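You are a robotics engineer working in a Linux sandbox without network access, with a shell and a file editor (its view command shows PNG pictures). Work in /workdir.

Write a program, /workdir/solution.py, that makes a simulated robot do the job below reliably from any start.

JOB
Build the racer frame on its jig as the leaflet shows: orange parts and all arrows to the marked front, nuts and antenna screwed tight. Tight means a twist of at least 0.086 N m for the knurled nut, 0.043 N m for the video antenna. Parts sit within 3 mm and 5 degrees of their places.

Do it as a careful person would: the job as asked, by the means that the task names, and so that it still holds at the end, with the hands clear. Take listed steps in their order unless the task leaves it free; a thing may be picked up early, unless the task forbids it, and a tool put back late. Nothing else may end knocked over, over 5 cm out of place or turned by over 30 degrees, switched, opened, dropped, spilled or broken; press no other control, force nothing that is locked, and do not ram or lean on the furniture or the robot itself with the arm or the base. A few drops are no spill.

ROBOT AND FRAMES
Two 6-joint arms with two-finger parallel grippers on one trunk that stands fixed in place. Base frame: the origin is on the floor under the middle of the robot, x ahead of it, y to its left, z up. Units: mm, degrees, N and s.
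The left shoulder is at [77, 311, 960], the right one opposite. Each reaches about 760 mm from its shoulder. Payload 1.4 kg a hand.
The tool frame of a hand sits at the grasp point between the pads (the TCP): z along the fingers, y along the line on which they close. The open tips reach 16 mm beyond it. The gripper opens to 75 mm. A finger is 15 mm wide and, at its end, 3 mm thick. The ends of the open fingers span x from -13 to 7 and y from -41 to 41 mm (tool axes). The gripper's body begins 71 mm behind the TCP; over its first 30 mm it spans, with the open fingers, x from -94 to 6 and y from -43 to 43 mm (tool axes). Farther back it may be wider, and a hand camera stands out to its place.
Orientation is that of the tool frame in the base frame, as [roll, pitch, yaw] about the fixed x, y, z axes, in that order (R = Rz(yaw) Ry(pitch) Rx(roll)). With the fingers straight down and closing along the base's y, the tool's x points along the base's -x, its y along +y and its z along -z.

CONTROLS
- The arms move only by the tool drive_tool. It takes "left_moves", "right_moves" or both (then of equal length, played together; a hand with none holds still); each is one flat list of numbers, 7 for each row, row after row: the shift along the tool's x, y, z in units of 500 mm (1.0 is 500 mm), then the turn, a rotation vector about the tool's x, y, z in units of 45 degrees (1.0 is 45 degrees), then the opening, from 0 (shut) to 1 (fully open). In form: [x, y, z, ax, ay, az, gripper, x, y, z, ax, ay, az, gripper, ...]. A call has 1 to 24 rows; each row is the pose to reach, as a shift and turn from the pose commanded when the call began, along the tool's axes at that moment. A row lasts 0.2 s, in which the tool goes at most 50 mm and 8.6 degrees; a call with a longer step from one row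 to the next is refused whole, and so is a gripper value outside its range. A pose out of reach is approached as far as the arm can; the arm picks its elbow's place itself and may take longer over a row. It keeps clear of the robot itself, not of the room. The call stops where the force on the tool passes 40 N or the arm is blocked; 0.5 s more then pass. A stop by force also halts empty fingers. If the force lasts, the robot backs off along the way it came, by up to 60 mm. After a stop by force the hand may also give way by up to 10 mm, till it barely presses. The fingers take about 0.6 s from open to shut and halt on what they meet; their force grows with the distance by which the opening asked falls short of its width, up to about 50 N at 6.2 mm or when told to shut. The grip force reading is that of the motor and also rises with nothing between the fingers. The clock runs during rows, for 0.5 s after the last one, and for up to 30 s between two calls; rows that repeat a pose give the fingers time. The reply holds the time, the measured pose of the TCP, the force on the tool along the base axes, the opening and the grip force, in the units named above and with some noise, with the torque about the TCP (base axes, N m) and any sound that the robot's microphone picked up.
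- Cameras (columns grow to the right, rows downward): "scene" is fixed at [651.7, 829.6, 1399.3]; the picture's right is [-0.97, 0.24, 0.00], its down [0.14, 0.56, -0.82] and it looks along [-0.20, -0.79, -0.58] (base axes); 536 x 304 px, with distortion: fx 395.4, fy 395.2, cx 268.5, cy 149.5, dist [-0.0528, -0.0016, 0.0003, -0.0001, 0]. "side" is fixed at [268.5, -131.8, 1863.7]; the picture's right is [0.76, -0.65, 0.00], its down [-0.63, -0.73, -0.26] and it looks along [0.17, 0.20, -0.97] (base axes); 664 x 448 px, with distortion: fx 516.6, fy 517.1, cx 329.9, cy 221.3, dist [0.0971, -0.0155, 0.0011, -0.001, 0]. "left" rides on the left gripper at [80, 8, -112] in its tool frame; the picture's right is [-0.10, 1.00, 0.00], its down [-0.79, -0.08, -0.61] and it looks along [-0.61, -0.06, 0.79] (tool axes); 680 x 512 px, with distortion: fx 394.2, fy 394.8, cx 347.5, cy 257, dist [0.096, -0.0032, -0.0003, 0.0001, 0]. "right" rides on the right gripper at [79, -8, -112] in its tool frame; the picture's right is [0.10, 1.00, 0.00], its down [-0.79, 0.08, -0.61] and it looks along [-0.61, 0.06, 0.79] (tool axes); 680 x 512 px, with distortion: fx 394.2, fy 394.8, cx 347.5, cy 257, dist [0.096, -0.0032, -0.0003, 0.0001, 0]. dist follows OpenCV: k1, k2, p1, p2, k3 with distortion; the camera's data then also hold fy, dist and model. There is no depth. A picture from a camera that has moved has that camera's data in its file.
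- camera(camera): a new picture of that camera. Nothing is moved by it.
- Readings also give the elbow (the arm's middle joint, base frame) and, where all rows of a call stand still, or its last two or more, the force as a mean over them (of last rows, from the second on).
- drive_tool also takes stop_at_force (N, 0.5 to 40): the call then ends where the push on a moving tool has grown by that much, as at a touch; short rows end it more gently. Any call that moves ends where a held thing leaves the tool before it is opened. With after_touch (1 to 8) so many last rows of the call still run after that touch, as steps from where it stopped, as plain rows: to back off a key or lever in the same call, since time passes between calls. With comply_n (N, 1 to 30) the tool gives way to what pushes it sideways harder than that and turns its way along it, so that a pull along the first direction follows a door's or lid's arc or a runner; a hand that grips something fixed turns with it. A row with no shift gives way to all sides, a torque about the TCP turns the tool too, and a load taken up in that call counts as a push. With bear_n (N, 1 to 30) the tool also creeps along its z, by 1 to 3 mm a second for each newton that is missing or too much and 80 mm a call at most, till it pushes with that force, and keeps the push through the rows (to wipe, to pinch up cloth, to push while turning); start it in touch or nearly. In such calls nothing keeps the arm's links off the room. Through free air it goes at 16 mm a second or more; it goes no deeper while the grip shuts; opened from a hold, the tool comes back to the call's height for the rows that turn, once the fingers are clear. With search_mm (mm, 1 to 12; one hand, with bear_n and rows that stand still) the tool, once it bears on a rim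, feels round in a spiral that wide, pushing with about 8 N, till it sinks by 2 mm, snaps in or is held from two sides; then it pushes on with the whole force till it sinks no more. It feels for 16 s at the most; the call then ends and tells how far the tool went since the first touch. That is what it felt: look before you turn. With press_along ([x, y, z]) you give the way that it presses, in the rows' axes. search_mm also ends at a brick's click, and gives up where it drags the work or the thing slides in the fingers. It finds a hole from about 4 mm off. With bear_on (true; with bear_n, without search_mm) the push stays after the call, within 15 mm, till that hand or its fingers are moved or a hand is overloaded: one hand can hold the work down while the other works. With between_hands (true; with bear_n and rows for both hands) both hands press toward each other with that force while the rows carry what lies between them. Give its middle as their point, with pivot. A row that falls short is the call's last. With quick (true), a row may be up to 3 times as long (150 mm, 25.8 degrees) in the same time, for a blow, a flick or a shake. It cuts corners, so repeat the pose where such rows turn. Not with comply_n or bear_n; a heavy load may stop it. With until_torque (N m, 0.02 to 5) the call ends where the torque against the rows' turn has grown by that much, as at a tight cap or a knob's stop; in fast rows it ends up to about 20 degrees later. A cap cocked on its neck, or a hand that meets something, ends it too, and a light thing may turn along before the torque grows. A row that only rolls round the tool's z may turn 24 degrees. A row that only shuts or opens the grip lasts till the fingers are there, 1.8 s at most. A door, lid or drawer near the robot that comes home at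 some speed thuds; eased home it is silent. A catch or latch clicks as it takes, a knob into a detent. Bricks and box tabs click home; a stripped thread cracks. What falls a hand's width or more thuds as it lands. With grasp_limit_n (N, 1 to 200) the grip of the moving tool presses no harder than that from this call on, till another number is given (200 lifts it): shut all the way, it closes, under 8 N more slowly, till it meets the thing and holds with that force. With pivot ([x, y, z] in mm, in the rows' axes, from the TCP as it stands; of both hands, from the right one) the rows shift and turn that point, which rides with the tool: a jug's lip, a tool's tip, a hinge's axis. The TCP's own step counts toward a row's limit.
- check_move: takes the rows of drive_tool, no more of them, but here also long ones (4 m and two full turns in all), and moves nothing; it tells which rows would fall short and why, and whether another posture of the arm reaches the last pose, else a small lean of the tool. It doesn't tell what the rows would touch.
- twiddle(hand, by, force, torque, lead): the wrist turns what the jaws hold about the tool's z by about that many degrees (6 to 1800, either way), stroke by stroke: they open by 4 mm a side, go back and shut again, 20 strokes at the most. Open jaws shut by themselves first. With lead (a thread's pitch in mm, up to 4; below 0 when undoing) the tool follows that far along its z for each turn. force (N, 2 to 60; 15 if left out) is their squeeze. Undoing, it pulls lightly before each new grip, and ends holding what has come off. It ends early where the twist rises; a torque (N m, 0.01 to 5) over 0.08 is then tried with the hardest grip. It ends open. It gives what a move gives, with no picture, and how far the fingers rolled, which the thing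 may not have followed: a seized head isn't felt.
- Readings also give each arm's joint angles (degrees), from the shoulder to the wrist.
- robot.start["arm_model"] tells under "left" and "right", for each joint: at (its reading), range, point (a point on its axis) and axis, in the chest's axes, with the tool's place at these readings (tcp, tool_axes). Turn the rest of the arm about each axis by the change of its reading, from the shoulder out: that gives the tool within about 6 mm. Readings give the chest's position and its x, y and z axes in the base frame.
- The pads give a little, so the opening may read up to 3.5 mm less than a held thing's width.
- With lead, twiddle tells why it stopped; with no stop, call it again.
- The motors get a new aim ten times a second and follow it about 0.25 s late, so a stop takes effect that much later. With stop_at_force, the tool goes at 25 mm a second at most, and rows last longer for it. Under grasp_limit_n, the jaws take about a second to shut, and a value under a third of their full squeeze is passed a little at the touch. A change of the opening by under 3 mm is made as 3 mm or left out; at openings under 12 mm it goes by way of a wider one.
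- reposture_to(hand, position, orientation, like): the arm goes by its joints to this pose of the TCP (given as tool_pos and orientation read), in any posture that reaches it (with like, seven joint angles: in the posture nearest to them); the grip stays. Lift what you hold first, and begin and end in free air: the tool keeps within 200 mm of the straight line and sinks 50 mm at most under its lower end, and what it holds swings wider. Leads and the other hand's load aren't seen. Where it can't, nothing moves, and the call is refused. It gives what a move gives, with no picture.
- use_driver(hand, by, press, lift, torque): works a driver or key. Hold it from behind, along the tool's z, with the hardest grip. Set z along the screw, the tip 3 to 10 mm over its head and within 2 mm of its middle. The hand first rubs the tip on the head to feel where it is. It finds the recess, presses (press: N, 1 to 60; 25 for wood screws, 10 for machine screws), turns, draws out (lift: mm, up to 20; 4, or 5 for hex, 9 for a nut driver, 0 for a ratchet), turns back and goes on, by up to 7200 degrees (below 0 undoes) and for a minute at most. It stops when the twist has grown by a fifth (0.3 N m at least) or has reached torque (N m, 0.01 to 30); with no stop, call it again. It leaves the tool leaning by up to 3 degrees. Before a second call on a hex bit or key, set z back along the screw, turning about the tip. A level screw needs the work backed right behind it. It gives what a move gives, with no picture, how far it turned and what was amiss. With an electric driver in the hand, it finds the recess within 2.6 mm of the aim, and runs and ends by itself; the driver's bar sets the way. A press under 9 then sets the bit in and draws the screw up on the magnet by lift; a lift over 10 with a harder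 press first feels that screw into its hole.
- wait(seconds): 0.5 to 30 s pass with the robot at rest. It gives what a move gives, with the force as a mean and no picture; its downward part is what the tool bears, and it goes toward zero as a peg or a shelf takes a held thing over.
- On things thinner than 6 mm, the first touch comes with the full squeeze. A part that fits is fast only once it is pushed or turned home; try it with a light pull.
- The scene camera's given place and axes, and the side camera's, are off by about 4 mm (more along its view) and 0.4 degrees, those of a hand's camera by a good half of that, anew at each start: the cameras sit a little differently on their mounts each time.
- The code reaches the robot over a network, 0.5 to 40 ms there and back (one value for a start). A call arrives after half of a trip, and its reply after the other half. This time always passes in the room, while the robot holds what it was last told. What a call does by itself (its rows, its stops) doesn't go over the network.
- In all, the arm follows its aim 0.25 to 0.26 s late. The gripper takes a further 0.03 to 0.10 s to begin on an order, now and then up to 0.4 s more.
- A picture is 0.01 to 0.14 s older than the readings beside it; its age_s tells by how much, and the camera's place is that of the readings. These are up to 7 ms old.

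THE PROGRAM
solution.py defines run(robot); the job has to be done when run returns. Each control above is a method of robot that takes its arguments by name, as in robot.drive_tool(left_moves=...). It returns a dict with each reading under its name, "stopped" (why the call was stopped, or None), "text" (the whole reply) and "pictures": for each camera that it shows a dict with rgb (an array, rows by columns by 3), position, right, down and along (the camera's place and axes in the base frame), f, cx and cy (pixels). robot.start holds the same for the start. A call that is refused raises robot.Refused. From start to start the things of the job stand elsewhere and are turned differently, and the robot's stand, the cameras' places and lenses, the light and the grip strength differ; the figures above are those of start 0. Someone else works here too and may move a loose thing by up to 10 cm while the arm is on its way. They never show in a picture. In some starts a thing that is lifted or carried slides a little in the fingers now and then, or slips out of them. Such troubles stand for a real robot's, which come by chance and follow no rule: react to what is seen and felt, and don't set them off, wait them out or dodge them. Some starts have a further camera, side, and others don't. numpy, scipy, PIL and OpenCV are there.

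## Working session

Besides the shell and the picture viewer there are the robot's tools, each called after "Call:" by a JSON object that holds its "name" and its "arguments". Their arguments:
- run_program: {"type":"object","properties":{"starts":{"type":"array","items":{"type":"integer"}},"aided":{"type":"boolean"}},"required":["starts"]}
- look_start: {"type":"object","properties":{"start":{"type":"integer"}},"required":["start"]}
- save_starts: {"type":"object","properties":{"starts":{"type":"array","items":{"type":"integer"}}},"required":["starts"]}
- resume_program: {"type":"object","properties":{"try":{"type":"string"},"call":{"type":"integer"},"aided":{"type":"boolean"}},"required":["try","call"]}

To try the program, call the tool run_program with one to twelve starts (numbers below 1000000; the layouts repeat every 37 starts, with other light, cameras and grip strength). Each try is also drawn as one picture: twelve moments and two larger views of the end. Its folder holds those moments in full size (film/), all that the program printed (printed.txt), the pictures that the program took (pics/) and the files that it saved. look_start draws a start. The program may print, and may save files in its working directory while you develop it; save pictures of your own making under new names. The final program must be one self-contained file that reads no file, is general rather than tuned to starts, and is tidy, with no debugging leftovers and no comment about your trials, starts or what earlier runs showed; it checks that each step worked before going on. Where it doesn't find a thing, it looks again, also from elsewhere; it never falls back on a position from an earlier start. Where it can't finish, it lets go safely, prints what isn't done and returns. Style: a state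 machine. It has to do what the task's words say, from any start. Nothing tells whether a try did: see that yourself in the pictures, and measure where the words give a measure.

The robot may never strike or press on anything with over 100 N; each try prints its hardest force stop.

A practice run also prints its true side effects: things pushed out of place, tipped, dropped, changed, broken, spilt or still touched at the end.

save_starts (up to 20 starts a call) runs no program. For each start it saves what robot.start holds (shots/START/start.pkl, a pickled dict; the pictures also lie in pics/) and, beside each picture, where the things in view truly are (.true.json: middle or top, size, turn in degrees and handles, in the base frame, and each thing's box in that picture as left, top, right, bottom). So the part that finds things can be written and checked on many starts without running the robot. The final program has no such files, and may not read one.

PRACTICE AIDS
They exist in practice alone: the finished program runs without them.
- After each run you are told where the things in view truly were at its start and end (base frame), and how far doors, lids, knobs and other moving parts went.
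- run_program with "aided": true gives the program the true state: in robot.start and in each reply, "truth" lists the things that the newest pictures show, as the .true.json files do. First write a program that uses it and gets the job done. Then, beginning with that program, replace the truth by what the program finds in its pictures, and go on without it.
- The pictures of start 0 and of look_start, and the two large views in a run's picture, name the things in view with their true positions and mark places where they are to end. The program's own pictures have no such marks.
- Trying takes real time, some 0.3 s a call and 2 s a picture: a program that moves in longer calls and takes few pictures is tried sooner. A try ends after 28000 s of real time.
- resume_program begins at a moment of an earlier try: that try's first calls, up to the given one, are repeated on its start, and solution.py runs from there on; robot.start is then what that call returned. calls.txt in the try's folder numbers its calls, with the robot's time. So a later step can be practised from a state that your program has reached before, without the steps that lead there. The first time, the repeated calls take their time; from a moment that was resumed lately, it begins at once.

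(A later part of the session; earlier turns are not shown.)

```bash
cd /workdir; sed -n '480,803p' runs/034_start542/calls.txt | cut -c1-110
```

```text
480 509.5 s drive_tool
481 514.9 s drive_tool
482 514.9 s camera
483 517.1 s drive_tool
484 517.1 s camera
485 518.6 s drive_tool
486 519.6 s drive_tool
487 520.5 s drive_tool
488 520.5 s camera
489 522.8 s drive_tool
490 524.2 s drive_tool
491 525.5 s drive_tool
492 527.0 s drive_tool
493 527.1 s camera
494 529.6 s drive_tool
495 529.6 s camera
496 531.6 s drive_tool
497 531.6 s camera
498 533.3 s drive_tool
499 534.3 s drive_tool
500 534.3 s camera
501 539.2 s drive_tool
502 545.2 s drive_tool
503 550.1 s drive_tool
504 554.5 s drive_tool
505 554.5 s camera
506 560.6 s drive_tool
507 566.2 s drive_tool
508 570.9 s drive_tool
509 570.9 s camera
510 573.1 s drive_tool
511 573.1 s camera
512 574.9 s drive_tool
513 575.9 s drive_tool
514 575.9 s camera
515 579.8 s drive_tool
516 585.5 s drive_tool
517 590.5 s drive_tool
518 594.9 s drive_tool
519 594.9 s camera
520 601.2 s drive_tool
521 606.7 s drive_tool
522 611.4 s drive_tool
523 611.4 s camera
524 613.4 s drive_tool
525 613.4 s camera
526 615.0 s drive_tool
527 615.0 s camera
528 619.0 s drive_tool
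529 624.8 s drive_tool
530 629.8 s drive_tool
531 633.9 s drive_tool
532 633.9 s camera
533 639.3 s drive_tool
534 644.9 s drive_tool
535 649.6 s drive_tool
536 649.6 s camera
537 651.7 s drive_tool
538 651.7 s camera
539 653.4 s drive_tool
540 654.3 s drive_tool
541 654.3 s camera
542 658.7 s drive_tool
543 664.4 s drive_tool
544 669.4 s drive_tool
545 673.8 s drive_tool
546 673.8 s camera
547 679.7 s drive_tool
548 685.3 s drive_tool
549 690.0 s drive_tool
550 690.1 s camera
551 692.3 s drive_tool
552 692.3 s camera
553 694.2 s drive_tool
554 694.2 s camera
555 699.5 s drive_tool
556 705.5 s drive_tool
557 710.4 s drive_tool
558 714.5 s drive_tool
559 714.5 s camera
560 720.0 s drive_tool
561 725.5 s drive_tool
562 728.0 s drive_tool
563 728.0 s camera
564 730.4 s drive_tool
565 730.4 s camera
566 732.2 s drive_tool
567 732.2 s camera
568 736.2 s drive_tool
569 742.2 s drive_tool
570 747.2 s drive_tool
571 751.4 s drive_tool
572 751.4 s camera
573 757.1 s drive_tool
574 762.8 s drive_tool
575 767.5 s drive_tool
576 767.6 s camera
577 769.6 s drive_tool
578 769.6 s camera
579 771.4 s drive_tool
580 772.3 s drive_tool
581 772.3 s camera
582 777.0 s drive_tool
583 783.0 s drive_tool
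584 787.9 s drive_tool
585 792.1 s drive_tool
586 792.1 s camera
587 798.1 s drive_tool
588 803.7 s drive_tool
589 808.4 s drive_tool
590 808.4 s camera
591 810.6 s drive_tool
592 810.6 s camera
593 812.2 s drive_tool
594 812.3 s camera
595 817.5 s drive_tool
596 823.5 s drive_tool
597 828.4 s drive_tool
598 832.6 s drive_tool
599 832.7 s camera
600 838.3 s drive_tool
601 843.7 s drive_tool
602 848.7 s drive_tool
603 848.7 s camera
604 850.7 s drive_tool
605 850.7 s camera
606 852.4 s drive_tool
607 852.4 s camera
608 857.0 s drive_tool
609 863.0 s drive_tool
610 867.9 s drive_tool
611 872.3 s drive_tool
612 872.4 s camera
613 878.5 s drive_tool
614 884.0 s drive_tool
615 888.9 s drive_tool
616 888.9 s camera
617 890.8 s drive_tool
618 890.8 s camera
619 892.4 s drive_tool
620 893.4 s drive_tool
621 894.3 s drive_tool
622 895.2 s drive_tool
623 896.2 s drive_tool
624 897.1 s drive_tool
625 897.1 s camera
626 902.4 s drive_tool
627 908.4 s drive_tool
628 913.3 s drive_tool
629 917.5 s drive_tool
630 917.5 s camera
631 923.4 s drive_tool
632 929.0 s drive_tool
633 933.7 s drive_tool
634 933.7 s camera
635 935.6 s drive_tool
636 935.6 s camera
637 937.3 s drive_tool
638 938.2 s drive_tool
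639 938.2 s camera
640 943.3 s drive_tool
641 949.3 s drive_tool
642 954.2 s drive_tool
643 958.3 s drive_tool
644 958.3 s camera
645 963.4 s drive_tool
646 969.1 s drive_tool
647 974.0 s drive_tool
648 974.0 s camera
649 976.1 s drive_tool
650 976.1 s camera
651 977.6 s drive_tool
652 978.6 s drive_tool
653 979.5 s drive_tool
654 980.5 s drive_tool
655 981.4 s drive_tool
656 982.3 s drive_tool
657 982.3 s camera
658 984.4 s drive_tool
659 990.4 s drive_tool
660 995.3 s drive_tool
661 999.7 s drive_tool
662 999.7 s camera
663 1004.8 s drive_tool
664 1010.2 s drive_tool
665 1012.8 s drive_tool
666 1012.8 s camera
667 1014.8 s drive_tool
668 1014.8 s camera
669 1016.3 s drive_tool
670 1017.2 s drive_tool
671 1017.2 s camera
672 1020.9 s drive_tool
673 1026.9 s drive_tool
674 1031.8 s drive_tool
675 1036.0 s drive_tool
676 1036.0 s camera
677 1041.3 s drive_tool
678 1046.8 s drive_tool
679 1051.7 s drive_tool
680 1051.7 s camera
681 1053.8 s drive_tool
682 1053.8 s camera
683 1055.5 s drive_tool
684 1056.4 s drive_tool
685 1057.3 s drive_tool
686 1058.2 s drive_tool
687 1059.2 s drive_tool
688 1060.1 s drive_tool
689 1060.1 s camera
690 1064.0 s drive_tool
691 1070.0 s drive_tool
692 1074.9 s drive_tool
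693 1079.2 s drive_tool
694 1079.2 s camera
695 1085.0 s drive_tool
696 1090.4 s drive_tool
697 1095.1 s drive_tool
698 1095.1 s camera
699 1097.0 s drive_tool
700 1097.0 s camera
701 1098.7 s drive_tool
702 1099.7 s drive_tool
703 1100.6 s drive_tool
704 1100.6 s camera
705 1105.0 s drive_tool
706 1110.9 s drive_tool
707 1115.8 s drive_tool
708 1120.0 s drive_tool
709 1120.0 s camera
710 1126.0 s drive_tool
711 1131.6 s drive_tool
712 1136.5 s drive_tool
713 1136.5 s camera
714 1138.4 s drive_tool
715 1138.4 s camera
716 1140.2 s drive_tool
717 1141.1 s drive_tool
718 1142.0 s drive_tool
719 1143.0 s drive_tool
720 1143.9 s drive_tool
721 1144.8 s drive_tool
722 1144.8 s camera
723 1148.5 s drive_tool
724 1154.5 s drive_tool
725 1159.4 s drive_tool
726 1163.8 s drive_tool
727 1163.8 s camera
728 1169.1 s drive_tool
729 1174.6 s drive_tool
730 1177.1 s drive_tool
731 1177.1 s camera
732 1179.1 s drive_tool
733 1179.2 s camera
734 1180.7 s drive_tool
735 1181.6 s drive_tool
736 1181.7 s camera
737 1185.0 s drive_tool
738 1190.7 s drive_tool
739 1195.6 s drive_tool
740 1199.8 s drive_tool
741 1199.8 s camera
742 1205.0 s drive_tool
743 1210.5 s drive_tool
744 1215.2 s drive_tool
745 1215.3 s camera
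746 1217.1 s drive_tool
747 1217.2 s camera
748 1218.7 s drive_tool
749 1219.6 s drive_tool
750 1220.5 s drive_tool
751 1220.5 s camera
752 1224.1 s drive_tool
753 1229.9 s drive_tool
754 1234.8 s drive_tool
755 1239.2 s drive_tool
756 1239.2 s camera
757 1244.7 s drive_tool
758 1250.1 s drive_tool
759 1254.8 s drive_tool
760 1254.9 s camera
761 1256.8 s drive_tool
762 1256.8 s camera
763 1258.3 s drive_tool
764 1259.2 s drive_tool
765 1259.3 s camera
766 1262.7 s drive_tool
767 1268.3 s drive_tool
768 1273.3 s drive_tool
769 1277.5 s drive_tool
770 1277.5 s camera
771 1282.7 s drive_tool
772 1288.2 s drive_tool
773 1293.2 s drive_tool
774 1293.2 s camera
775 1295.1 s drive_tool
776 1295.1 s camera
777 1296.8 s drive_tool
778 1297.7 s drive_tool
779 1298.6 s drive_tool
780 1299.6 s drive_tool
781 1300.5 s drive_tool
782 1301.4 s drive_tool
783 1301.5 s camera
784 1306.3 s drive_tool
785 1312.4 s drive_tool
786 1317.1 s drive_tool
787 1321.5 s drive_tool
788 1321.5 s camera
789 1327.3 s drive_tool
790 1332.8 s drive_tool
791 1337.5 s drive_tool
792 1337.5 s camera
793 1339.5 s drive_tool
794 1340.5 s drive_tool
795 1340.5 s camera
796 1342.1 s drive_tool
797 1343.1 s drive_tool
798 1343.1 s camera
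799 1347.9 s drive_tool
800 1349.2 s drive_tool
801 1350.8 s drive_tool
802 1356.4 s drive_tool
803 1358.7 s drive_tool
```

```bash
cd /workdir; ls runs/034_start542/pics | grep png | sed -n '205,225p'; python3 - <<'E'
import cv2,glob,json,numpy as np,os
fs=sorted(glob.glob('runs/034_start542/pics/*.png'))
print(len(fs),fs[-1])
E
cat src/75_skills.py | sed -n 1,260p
```

```text
524_left.png
526_left.png
530_left.png
535_left.png
537_left.png
539_left.png
542_left.png
548_right.png
553_left.png
555_left.png
558_left.png
563_right.png
568_left.png
570_left.png
572_left.png
578_right.png
582_left.png
584_left.png
587_left.png
593_right.png
597_left.png
291 runs/034_start542/pics/857_left.png


# ---------------------------------------------------------------- skills

SQUEEZE = 25
BRISK = dict(mm=100, degrees=24.5, quick=True)


def fly(arm, path, grip=None):
    """Brings a hand along a way through free air."""
    if not arm.move(path, grip, hold=1):
        raise Trouble("the hand was stopped on its way")
    arm.off(path[-1], np.zeros((1, 3)))  #D
    arm.retrim(0.25)


def step_aside(world, arm):
    """Draws a hand in free air straight back from the other arm, if that is near."""
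    gaps, ways = arm.gaps([arm.tool], arm.opening)
    if gaps.min() < ARMS_APART:
        away = unit((np.exp(-gaps / 8)[..., None] * unit(ways)).sum((0, 1, 2)))
        goal = within_reach(arm, pose(30 * away) @ arm.tool)
        if goal is not None and min(hand_clearance(T, arm.opening, world.obstacles())[0] for T in (arm.tool, goal)) > 12:
            arm.move(straight(arm.tool, goal))


def park(world, arm):
    rest = hand_pose(apply(arm.stand, (200, 167 if arm.hand == "left" else -167, 15)), 0, 0)
    if norm(arm.tool[:3, 3] - rest[:3, 3]) > 70:
        step_aside(world, arm)
        fly(arm, route(world, arm, rest))


def travel(world, arm, goal, grip=None):
    """Brings a hand to a pose, after sending the other one away if that is near its way."""
    path = route(world, arm, goal, False)
    way = path + [raised(goal, -40)]
    apart = arm.spacing(way, max(arm.opening, grip or 0)).min()
    if apart < ARMS_APART or apart < 2 * ARMS_APART and arm.meets_other(way):
        park(world, arm.other)
    fly(arm, path, grip)


def watch(world, arm, work, points):
    """Posts the idle arm where it sees some points while this one works in some poses."""
    idle = arm.other
    for post in lookouts(world, idle, work, points)[:12]:
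        there = norm(post[:3, 3] - idle.tool[:3, 3]) < 1 and angle_between(post, idle.tool) < 1
        path = [post] if there else route(world, idle, post)
        nearer = pose(10 * unit((post[:3, 3] - work[0][:3, 3]) * [1, 1, 0]))
        note('  watch way', idle.spacing(path, OPEN).min())  #D
        if not idle.meets_other(path, [nearer @ T for T in work]):
            if not there:
                fly(idle, path, OPEN)
            return
    park(world, idle)
    raise Trouble("the other hand finds no place to watch from")


def rise(arm, mm, grip=None):
    """Goes straight up, or as nearly so as the arm reaches."""
    start = arm.tool
    path = [within_reach(arm, T) for T in straight(start, raised(start, mm), 14)]
    return arm.move([T for T in path if T is not None] or [start], grip)


def moved(kind, A, B):
    """The farthest that any point of a thing lies apart in two poses."""
    points = kind.cloud[::9] if kind.twin else kind.cloud[::9] * [0, 0, 1]
    return np.linalg.norm(apply(A, points) - apply(B, points), axis=1).max()


def seen(thing, fits):
    return thing in fits and fits[thing].share > SEEN_WELL - 0.1


def reach_for(world, move):
    """Brings the open fingers round a thing. Tells whether it still lay where it was planned for."""
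    arm, thing, planned = move.arm, move.thing, move.thing.T
    grasp = inv(planned) @ move.tool
    hover = within_reach(arm, raised(move.tool, 40))
    travel(world, arm, hover, move.opening)
    for height in (40, 14, 0):
        if height < 40:
            arm.settle(raised(thing.T @ grasp, height), 1.0 if height == 0 else 2, 0.8 if height == 0 else 3)
        world.look(arm, wanted=thing)
        if not thing.lying or moved(thing.kind, thing.T, planned) > (3 if height else 5):
            rise(arm, 40 - height)
            return False
    sideways, height = arm.off(thing.T @ grasp, np.zeros((1, 3)))
    if sideways > 1.3 or abs(height) > 1.1:
        arm.settle(thing.T @ grasp, 1.0, 0.8)
    return True


def grip(world, move):
    """Shuts the fingers on a thing and lifts it a little."""
    arm, thing, width = move.arm, move.thing, move.thing.kind.widths[move.grasp]
    arm.jaws(0, 5, grasp_limit_n=SQUEEZE)
    note('gripped', thing.kind.name, arm.opening, 'for', width)  #D
    if not max(width - 5, 1.2) < arm.opening < width + 2.5:
        arm.jaws(width + 10)
        raise Trouble(f"the {thing.kind.name} is not rightly between the fingers")
    cloud = apply(inv(world.frame.T) @ thing.T, thing.kind.cloud)
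    among_pins = cloud[np.abs(cloud[:, :2]).max(1) < OUTER + 4, 2]
    T = inv(arm.tool) @ thing.T
    thing.set(T, carry(spread(1.0, 1.5), pose(thing.kind.middle)) + carry(spread(0, np.array([0, 3, 0])), inv(T) @ shift(z=12)))
    thing.holder, thing.width, thing.goal, arm.held = arm, width, None, thing
    rise(arm, max(25, OUTER_TIP + 8 - among_pins.min(initial=OUTER_TIP)))
    world.look(arm)
    check_hold(arm)


def slipped(arm):
    return arm.held is not None and arm.opening < max(arm.held.width - 6, 1.2)


def check_hold(arm):
    if slipped(arm):
        raise Trouble(f"the {arm.held.kind.name} has slipped out")


def let_go(arm, opening, T=None):
    """Opens the fingers; the thing is then taken to lie at T, or where it is."""
    thing = arm.held
    T = thing.place if T is None else T
    thing.set(T, doubt_about(T, thing.kind.middle, [1, 1, 1], [1, 1, 1.5]))
    thing.holder = arm.held = None
    arm.jaws(opening)


def set_down(world, move):
    arm, thing, place = move.arm, move.thing, move.place
    travel(world, arm, raised(place @ inv(thing.T), 20))
    check_hold(arm)
    world.look(arm)
    low = apply(inv(place @ inv(thing.T)), apply(place, thing.kind.middle) * [1, 1, 0])[None]
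    corners = apply(place @ inv(thing.T), hand_corners(move.detail))
    lift = max(0.3, (np.where(hand_corners(0)[:, 2] > 0, 0.5, 7) - corners[:, 2] + ground(corners, 3)).max())
    arm.settle(raised(place @ inv(thing.T), lift + 6), 2, 2, 3, low)
    arm.settle(raised(place @ inv(thing.T), lift), 2, 0.9, 3, low)
    let_go(arm, move.detail, place)
    rise(arm, 40)
    world.look(arm, wanted=thing)


class Fitting:
    """Brings a held thing down over its pins, watched by both hands' cameras.

    The frame lies loose in its jig and tips at a light push on one pin. So the holes are
    lined up in free air, dipped only a little, and go deeper once the pictures show them on.
    """

    def __init__(self, world, thing, seat):
        self.world, self.thing, self.seat, self.arm = world, thing, seat, thing.holder
        self.rest = world.frame.T
        self.tips, self.levels = pin_tips(thing, seat)
        self.seen, self.drift = False, np.zeros(6)

    def tool_at(self, height):
        return raised(self.rest @ self.seat, height) @ inv(self.thing.T)

    def holes(self):
        return apply(self.thing.T, self.thing.kind.holes)

    def offsets(self, level):
        """For the holes that meet their pins at a level: where they are, from the pins' tips."""
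        holes = apply(inv(self.world.frame.T) @ self.thing.place, self.thing.kind.holes)
        return (holes - self.tips)[np.abs(self.levels - level) < 1]

    def gauge(self, level):
        """The worst miss of those holes, and their depth on the pins."""
        d = self.offsets(level)
        note('  gauge', level, d.mean(0), 'worst', np.linalg.norm(d[:, :2], axis=1).max(), 'frame', twist(inv(self.rest) @ self.world.frame.T) * [1, 1, 1, 57, 57, 57], self.seen)  #D
        return np.linalg.norm(d[:, :2], axis=1).max(), -d[:, 2].mean()

    def look(self, touched):
        world = self.world
        if touched:
            world.disturb(1.5)
        fits = world.look(self.arm, self.arm.other)
        check_hold(self.arm)
        self.seen = world.frame in fits and world.frame_share(fits) > SEEN_WELL
        if self.seen and self.gauge(self.levels.max())[1] < -1:
            self.rest = world.frame.T

    def approach(self):
        world, arm, first = self.world, self.arm, self.levels.max()
        travel(world, arm, self.tool_at(first + 12))
        check_hold(arm)
        part = apply(raised(self.rest @ self.seat, first), thin(self.thing.kind.cloud, 40))
        pins = apply(self.rest, np.vstack([self.tips - down * UP for down in np.linspace(0, 12, 24 // len(self.tips))]))
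        watch(world, arm, [self.tool_at(h) for h in (first, 0, first + 30)], np.vstack([part, pins]))
        self.look(False)

    def line_up(self, level, touched):
        for _ in range(4):
            if min(self.arm.joints(self.tool_at(h))[1] for h in (level + 4, level - 4)) < 0:
                raise Trouble(f"the {self.thing.kind.name} is out of reach of its pins in this grasp")
            self.arm.settle(self.tool_at(level + 3.5), 0.6, 1.5, 5, self.holes())
            self.look(touched)
            miss, depth = self.gauge(level)
            if miss < 0.75 and self.seen:
                break
            touched = depth > -1

    def dip(self, level):
        """Dips the holes onto their pins. Tells whether they went on; if not, the next dip allows for the drift."""
        for push in range(3):
            self.arm.trim_for_descent()
            self.arm.trim -= self.drift * (push == 0)
            self.lower(level - 2.7)
            self.look(True)
            miss, depth = self.gauge(level)
            if self.seen and depth > 1.4 and miss < 1.4:
                return True
            if miss > (1.1 if depth > -1 else 1.5) or angle_between(self.rest, self.world.frame.T) > 2:
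                break
        self.drift[:2] = np.clip(self.drift[:2] + 0.55 * self.seen * self.offsets(level)[:, :2].mean(0), -2.5, 2.5)
        note('not engaged', self.drift[:2])  #D
        return False

    def lower(self, height):
        if not self.arm.move([self.tool_at(height)], mm=8, degrees=2):
            raise Trouble(f"the {self.thing.kind.name} ran into something")
        return self.arm.off(self.tool_at(height), self.holes())

    def enter(self, level):
        for attempt in range(6):
            self.line_up(level, attempt > 0 or level < self.levels.max() - 1)
            if self.dip(level):
                return
            self.lower(level + 7)
        raise Trouble(f"the {self.thing.kind.name} does not go onto its pins")

    def slide(self, start, end):
        for height in np.linspace(start, end, 2 + int(abs(start - end) / 9))[1:]:
            self.arm.retrim(np.array([0.5, 0.5, 0.3, 0.3, 0.3, 0.3]))
            self.lower(height)
        self.look(True)
        self.gauge(self.levels.min())  #D

    def meet_thread(self, level, release):
        """Goes on down to where the thread begins. Tells whether the thing got there."""
        for _ in range(3):
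            miss, depth = self.gauge(level)
            if self.seen and level - depth < release + 1.0:
                return True
            if miss > 1.4 or angle_between(self.rest, self.world.frame.T) > 2:
                break
            self.slide(release, release - 0.5)
        note('NOTE thread not met')  #D
        return False

    def run(self, release):
        self.approach()
        first, last = self.levels.max(), self.levels.min()
        for _ in range(3):
            self.enter(first)
            if last < first - 1:
```

```bash
cd /workdir; sed -n 260,471p src/75_skills.py; cat src/80_job.py
```

```text
            if last < first - 1:
                self.enter(last)
            self.slide(last - 3, release)
            if not self.thing.kind.thread or self.meet_thread(last, release):
                return
            self.lower(first + 7)
        raise Trouble(f"the {self.thing.kind.name} does not reach its thread")


def start_thread(world, arm, axis):
    """Gives the held thing its first turn, so that it has caught its thread when it is let go."""
    park(world, arm.other)
    grasp = inv(axis) @ arm.tool
    runs = sweeps(arm, axis, grasp, arm.held.width + 5, world.obstacles())
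    end = max(-150, min((run[-1] for run in runs if run[0] >= -10 > run[-1]), default=0))
    note('first turn', end)  #D
    if end and arm.move(orbit(arm, shift(z=-0.3) @ axis, grasp, 0, end, 12), **BRISK):
        arm.held.turned = -end


class Screwing:
    """Turns a nut or the antenna down its thread, stroke by stroke, and counts the degrees.

    The far threads are out of an upright hand's reach, so the fingers may lean, and a stroke
    swings the whole hand about the thread's axis. It bears down a little, which keeps the frame
    in its jig. The squeeze bounds the twist: the pads slip before a thread is harmed.
    """

    SLOW, SPARE = 150, 750

    def __init__(self, world, thing):
        self.world, self.thing, self.thread = world, thing, thing.kind.thread
        self.width = thing.kind.widths[0]
        self.opening = self.width + 9
        self.arm, self.grasp, self.first, self.last = best_sweep(world, thing, self.opening)
        self.contact = apply(inv(self.grasp), thing.kind.touches[:1])
        self.axis = pose((world.frame.T @ thing.goal)[:3, 3])
        note('NOTE sweep', self.arm.hand, tdesc(self.tool_at(self.first)), self.first, self.last)  #D

    def left(self):
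        """The degrees left to the seat, by the count."""
        return max(0, self.thread.degrees - self.thing.turned)

    def place(self, lift=0.0):
        return raised(self.axis, self.thread.length * self.left() / self.thread.degrees + lift)

    def tool_at(self, yaw, lift=0.0):
        return self.place(lift) @ turn(z=yaw) @ self.grasp

    def arc(self, start, end, pace, lift=0.0):
        return orbit(self.arm, self.place(lift), self.grasp, start, end, pace)

    def look(self):
        """Sees that the frame is still in its jig. Gives the thing's height over its seat in the picture."""
        world, thing = self.world, self.thing
        thing.set(self.place(), doubt_about(self.place(), thing.kind.middle, [0.5, 0.5, 0.8], [0.7, 0.7, 5]))
        fits = world.look(self.arm, wanted=thing)
        self.axis = pose((world.frame.T @ thing.goal)[:3, 3])
        note('  height', thing.T[2, 3] - self.axis[2, 3], 'left', self.left(), twist(inv(self.place()) @ thing.T) * [1, 1, 1, 57, 57, 57], 'frame', twist(world.frame.T) * [1, 1, 1, 57, 57, 57], world.frame_share(fits), getattr(fits.get(thing), 'share', 0), true_turn(thing, world))  #D
        if world.frame_share(fits) < SEEN_BADLY:
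            raise Trouble("the frame is not seen in its jig")
        return thing.T[2, 3] - self.axis[2, 3]

    def settle(self, yaw):
        """Nudges the fingers round the thing, rather low than high; the trim stays the one that suits a swing."""
        arm, trim, tool = self.arm, self.arm.trim, self.tool_at(yaw, -0.8)
        for _ in range(4):
            if arm.settle(tool, 1.8, 2.5, 1, self.contact) or max(arm.off(tool, self.contact)) > 7:
                break
        arm.trim = trim
        if max(arm.off(tool, self.contact)) > 5:
            raise Trouble(f"the fingers do not get round the {self.thing.kind.name}")

    def approach(self):
        world, arm, kind = self.world, self.arm, self.thing.kind
        lift = kind.cloud[:, 2].max() - kind.touches[0][2] + self.thread.depth + 8
        yaws = np.linspace(self.last, self.first, 13)
        way = np.array([self.tool_at(yaw, lift) for yaw in yaws])
        if arm.spacing(way, self.opening).min() < 2 * ARMS_APART:
            park(world, arm.other)
        room = arm.joints(way)[1]
        start, *_, end = yaws[room >= min(1, np.sort(room)[-2])]
        travel(world, arm, self.tool_at(start, lift), self.opening)
        self.look()
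        arm.move(self.arc(start, end, 20, lift), hold=1, **BRISK)
        self.look()
        arm.retrim()
        self.settle(end)
        if end < self.first:
            self.swing_back(end)

    def swing_back(self, start):
        """Opens the fingers and brings them round to where a stroke begins."""
        arm = self.arm
        if not arm.move(self.arc(start, self.first, 20), self.opening, wait=1, **BRISK):
            raise Trouble("the hand ran into something")
        sideways, height = arm.off(self.tool_at(self.first), self.contact)
        arm.retrim(0.4)
        if sideways > 2.5 or not -4 < height < 2.2:
            self.settle(self.first)

    def stroke(self, span, pace, squeeze, **stop):
        """Grips, turns clockwise, lets go and swings back. Gives the degrees turned, and whether the twist ended it."""
        arm, thing, trim = self.arm, self.thing, self.arm.trim
        end = max(self.last, self.first - span)
        if arm.move(self.arc(self.first, end, pace, -1.2), 0, wait=1, grasp_limit_n=squeeze, **BRISK, **stop):
            arm.off(self.tool_at(end), self.contact)  #D
            yaw = end
        else:
            middle = (self.first + end) / 2
            yaw = middle + wrap(heading(arm.tool @ inv(self.tool_at(middle))))
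        note('  stroke open', arm.opening, arm.squeeze, 'T', arm.torque, 'F', arm.force, 'turned', self.first - yaw, arm.stop)  #D
        held, firm, arm.trim = abs(arm.opening - self.width + 1.5) < 4, "torque" in arm.stop, trim
        if not held:
            raise Trouble(f"the fingers lost the {thing.kind.name}")
        thing.turned += self.first - yaw
        self.swing_back(yaw)
        return self.first - yaw, firm

    def run_down(self):
        """Spins the thing till it is nearly on its seat."""
        looked = self.left()
        for _ in range(80):
            if self.left() < self.SLOW + 30:
                break
            self.stroke(self.left() - self.SLOW, 17, self.thread.spin)
            if looked - self.left() > 420:
                self.look()
                looked = self.left()

    def tighten(self):
        """Slow, hard strokes, till the thread's torque ends three in a row. Tells whether it did."""
        stops = 0
        for _ in range(3 + math.ceil((self.left() + self.SPARE) / min(100, self.first - self.last))):
            turned, firm = self.stroke(100, 8, self.thread.squeeze, until_torque=self.thread.torque)
            self.look()  #D
            note('NOTE tighten', firm, 'after', turned, true_turn(self.thing, self.world))  #D
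            stops = stops + 1 if firm and turned < 30 else int(firm)
            if stops == 3:
                return True
        return False

    def prepare(self):
        """Only runs the thing down, and leaves it loose."""
        if self.left() >= self.SLOW + 30:
            self.approach()
            self.run_down()
            rise(self.arm, 30)

    def run(self):
        """A thing that stands on its seat while the pads slip on it, far past its count, is tight too."""
        self.approach()
        self.run_down()
        stopped = self.tighten()
        height = self.look()
        rise(self.arm, 30)
        note('NOTE screwed', stopped, height, self.thing.turned)  #D
        if height > 2.2 or not stopped and self.thing.turned < self.thread.degrees + 2 * self.SPARE:
            raise Trouble(f"the {self.thing.kind.name} is not tight on its seat")


class Centring:
    """Sets a motor arm straight on its pins, by drawing its motor's shaft along to where that belongs."""

    OPENING, BEYOND = 20, 0.8

    def __init__(self, world, thing, seat):
        self.world, self.thing, self.seat = world, thing, seat
        self.arm, self.grasp = centring_hold(world, thing, seat)
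        self.shaft = apply(inv(self.grasp), [SHAFT])
        note('NOTE centring', self.arm.hand, tdesc(self.tool_at(0)), seat[:2, 3])  #D

    def tool_at(self, height, aside=0.0):
        return self.world.frame.T @ self.seat @ shift(y=aside, z=height) @ self.grasp

    def aside(self, point):
        """How far a point lies to one side of the line on which the motor arm belongs."""
        return apply(inv(self.world.frame.T @ self.seat), point)[1]

    def measure(self):
        world, thing = self.world, self.thing
        fits = world.look(self.arm, wanted=thing)
        note('NOTE motor', twist(inv(world.frame.T @ self.seat) @ thing.T) * [1, 1, 1, 57, 57, 57], getattr(fits.get(thing), 'share', 0), [(t['centre'][:2], t['yaw']) for t in getattr(world.robot, 'truth', None) or [] if 'motor' in t['name']])  #D
        if not seen(thing, fits):
            raise Trouble(f"the {thing.kind.name} is not seen on the frame")
        return float(np.clip(self.aside(apply(thing.T, SHAFT)), -4.5, 4.5))

    def draw(self, off):
        """The soft joints give way first, so the hand is sent ever farther till it has got there."""
        arm, way = self.arm, -np.sign(off)
        arm.settle(self.tool_at(14, off), 2, 2, 4, self.shaft)
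        self.world.look(arm)
        arm.settle(self.tool_at(0, off), 1.2, 2, 4, self.shaft)
        arm.jaws(0, 5, grasp_limit_n=SQUEEZE)
        for lead in np.arange(0, 9, 1.5) if abs(arm.opening - SHAFT_WIDTH) < 1.8 else ():
            there = way * self.aside(apply(arm.tool, self.shaft[0])) > self.BEYOND - 0.3
            if there or not arm.move([self.tool_at(0, way * (self.BEYOND + lead))], mm=2, hold=1):
                break
        arm.jaws(self.OPENING)
        rise(arm, 30)

    def run(self):
        """Tells whether the motor arm is straight in the end."""
        world, thing = self.world, self.thing
        travel(world, self.arm, within_reach(self.arm, self.tool_at(35)), self.OPENING)
        off = self.measure()
        if abs(off) < 1.2:
            return True
        self.draw(off)
        thing.T = world.frame.T @ self.seat
        world.set_free(thing)
        return abs(self.measure()) < 1.6


# ---------------------------------------------------------------- the job

def seat_of_motor(x, y):
    return shift(80 * x, 80 * y, 20) @ turn(z=math.degrees(math.atan2(y, x)))


STEPS = ([("blue", seat_of_motor(1, y)) for y in (-1, 1)] + [("orange", seat_of_motor(-1, y)) for y in (-1, 1)]
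         + [("clamp", shift(z=25)), ("speed", shift(z=27)), ("flight", shift(z=35)),
            ("tail", shift(OUTER, 0, 20)), ("cage", shift(-OUTER, 0, 20)), ("top", shift(z=51))]
         + [("nut", shift(x * OUTER, y * OUTER, 53)) for x in (1, -1) for y in (1, -1)]
         + [("antenna", shift(OUTER + STUD[0], 0, 52.9))])
SURVEY = [(1, 0, 0), (1, 0, -250), (1, -160, -270), (0, 0, 0), (0, -50, 230), (0, -140, 60)]
SEARCH = np.array(list(itertools.product((-140, 10), range(-330, 331, 132))), float)


class Builder:
    """The job as a state machine: each state does one thing and returns the next state."""

    PATIENCE = 90

    def __init__(self, robot):
        self.world = World(robot)
        self.steps = list(STEPS)
        self.thing = self.move = None
        self.lookups, self.shun, self.motors = [], [], {}
        self.effort = self.blocks = self.tries = 0
        self.misfit = False

    def run(self, state):
        while state:
            checkpoint(self, state)  #D
            try:
                self.effort += 1
                state = state()
            except (Trouble, np.linalg.LinAlgError):
                note('TROUBLE', __import__('sys').exc_info()[1])  #D
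                self.effort += 5
                state = self.recover
            if state and self.effort > self.PATIENCE:
                state = self.give_up

    def view(self, arm, x, y, distance=300, wanted=None):
        """Looks at a point of the board. Gives the fits."""
        tool = viewpoint(arm, (x, y, 0), distance)
        if tool is None:
            return {}
        travel(self.world, arm, tool, None if arm.held else OPEN)
        return self.world.look(arm, wanted=wanted)

    def survey(self):
        for side, x, y in SURVEY:
            self.view(self.world.arms[side], x, y)
        return self.choose

    def choose(self):
        """Plans the next carry."""
        if not self.steps:
            return self.finish
        world, (key, seat) = self.world, self.steps[0]
        for arm in world.arms:
            if arm.held and (self.misfit or arm.held.kind is not world.kinds[key]):
                return self.carry(plan(world, arm.held, None))
        world.kept_clear = None
        if self.thing and self.thing.goal is not None:
            return self.screw if self.thing.turned > 500 else self.check
        free = [t for t in world.things if t.kind is world.kinds[key] and t.goal is None]
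        known = [t for t in free if t.holder] or [t for t in free if t is self.thing and t.lying] or [t for t in free if t.lying]
        if not known:
            self.thing = self.thing or free[0]
            return self.search
        self.lookups = []
        known.sort(key=lambda thing: norm(thing.place[:2, 3] - seat[:2, 3]))
        for self.thing in known:
            move = plan(world, self.thing, world.frame.T @ seat, self.shun, min(self.blocks // 2, 2))
            if move:
                return self.carry(move)
        return self.make_way

    def carry(self, move):
        if move is None:
            raise Trouble("there is no place to put a thing down")
        self.move = move
        tell_plan(self)  #D
        return self.fetch if move.thing.lying else self.mount if move.station.seat else self.put_down

    def make_way(self):
        """With no way to the seat: puts the thing down, looks for it anew, or clears a neighbour away."""
        world, thing = self.world, self.thing
        note('NOTE make way', thing.kind.name, self.blocks)  #D
        self.blocks += 1
        self.effort += 3
        if thing.holder:
            return self.carry(plan(world, thing, None, slack=min(self.blocks // 2, 2)))
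        if self.blocks % 2 == 0:
            tree = cKDTree(apply(thing.T, thing.kind.cloud))
            gaps = {t: tree.query(apply(t.T, t.kind.cloud))[0].min() for t in world.lying() if t.goal is None and t is not thing}
            near = sorted((t for t in gaps if gaps[t] < 45), key=gaps.get)
            if near and plan(world, thing, world.frame.T @ self.steps[0][1], without=near):
                world.kept_clear = apply(thing.T, thing.kind.middle)[:2]
                for move in filter(None, (plan(world, t, None) for t in near)):
                    return self.carry(move)
        thing.lose()
        return self.search

    def search(self):
        """Looks for the thing where it was last, then ever farther from there."""
        if not self.lookups:
            last = np.array([-80, -200]) if self.thing.last is None else self.thing.last[:2]
            spots = SEARCH + RNG.uniform(-25, 25, SEARCH.shape)
            self.lookups = [last] + sorted(spots, key=lambda spot: norm(spot - last))
        x, y = self.lookups.pop(0)
        arm = min(self.world.arms, key=lambda a: abs(a.stand[1, 3] - y) + RNG.uniform(0, 150))
        self.view(arm, x, y, RNG.uniform(230, 290), self.thing)
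        return self.choose

    def fetch(self):
        self.shun.append(self.move.tool)
        self.misfit, self.move.thing.turned = False, 0.0
        if reach_for(self.world, self.move):
            grip(self.world, self.move)
        self.shun.pop()
        return self.choose

    def put_down(self):
        set_down(self.world, self.move)
        return self.choose

    def mount(self):
        world, thing, arm, release = self.world, self.thing, self.move.arm, self.move.detail
        seat = inv(world.frame.T) @ self.move.place
        self.misfit = True
        Fitting(world, thing, seat).run(release)
        if thing.kind.thread:
            start_thread(world, arm, world.frame.T @ seat)
        let_go(arm, thing.width + 5, world.frame.T @ raised(seat, release if thing.kind.thread else 0))
        thing.goal = seat
        rise(arm, entry_height(thing, seat)[0] + 10)
        return self.check

    def check(self):
        """Sees whether the thing sits on its pins; if not, it is fetched anew from where it is."""
        world, thing = self.world, self.thing
        world.disturb(1.0)
        near = [arm for arm in world.arms if norm(arm.tool[:2, 3]) < 330]
        fits = world.look(*near, wanted=thing)
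        for arm in world.arms:
            if not (seen(thing, fits) and world.on_pins(thing)):
                world.disturb(1.0)
                fits = self.view(arm, *thing.goal[:2, 3], 220, thing) or fits
        note('SEATED', thing.kind.name, twist(inv(world.frame.T @ thing.goal) @ thing.T) * [1, 1, 1, 57, 57, 57], 'frame', twist(world.frame.T) * [1, 1, 1, 57, 57, 57], getattr(fits.get(thing), 'share', 0))  #D
        if not seen(thing, fits):
            thing.lose()
            raise Trouble(f"the {thing.kind.name} is not seen on the frame")
        if not world.on_pins(thing):
            thing.goal = None
            raise Trouble(f"the {thing.kind.name} does not sit on its pins")
        return self.screw if thing.kind.thread else self.advance

    def screw(self):
        """The first nut locks the motor arms, so they are set straight just before it seats."""
        screwing = Screwing(self.world, self.thing)
        if self.motors:
            screwing.prepare()
            return self.straighten
        screwing.run()
        return self.advance

    def straighten(self):
        """Measures the next motor arm, which the screwing may have shaken round on its pins, and sets it straight."""
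        world = self.world
        for thing in self.motors:
            world.set_free(thing)
        thing, seat = next(iter(self.motors.items()))
        self.effort, self.tries = 0, self.tries + 1
        if self.tries > 3:
            print(f"Not done: setting the {thing.kind.name} quite straight")
        elif not Centring(world, thing, seat).run():
            return self.straighten
        thing.T, thing.goal, self.tries = world.frame.T @ seat, self.motors.pop(thing), 0
        world.build_in(thing)
        return self.straighten if self.motors else self.choose

    def advance(self):
        self.world.build_in(self.thing)
        key, seat = self.steps.pop(0)
        if key in ("blue", "orange"):
            self.motors[self.thing] = seat
        self.thing, self.shun, self.effort, self.blocks = None, [], 0, 0
        return self.choose

    def free_hands(self):
        for arm in self.world.arms:
            if slipped(arm):
                arm.held.lose()
            if not arm.held and arm.grip * OPEN < arm.opening + 1 < 50:
                arm.jaws(arm.opening + 11)
            if arm.tool[2, 3] < 130:
                rise(arm, 40)
            step_aside(self.world, arm)

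    def recover(self):
        """Frees the hands from the work after a mishap, and looks at it."""
        world = self.world
        self.free_hands()
        world.disturb(1.0)
        world.look(*[arm for arm in world.arms if arm.tool[2, 3] < 200], wanted=self.thing)
        return self.choose

    def give_up(self):
        """Puts down what is held and tells what is left."""
        world = self.world
        with contextlib.suppress(Trouble):
            self.free_hands()
        for arm in world.arms:
            with contextlib.suppress(Trouble):
                move = plan(world, arm.held, None, slack=2) if arm.held else None
                if move:
                    set_down(world, move)
        print("Not done:", ", ".join(world.kinds[key].name for key, _ in self.steps))
        return self.finish()

    def finish(self):
        for arm in self.world.arms:
            with contextlib.suppress(Trouble):
                park(self.world, arm)


def run(robot):
    builder = Builder(robot)
    builder.run(builder.survey)
```

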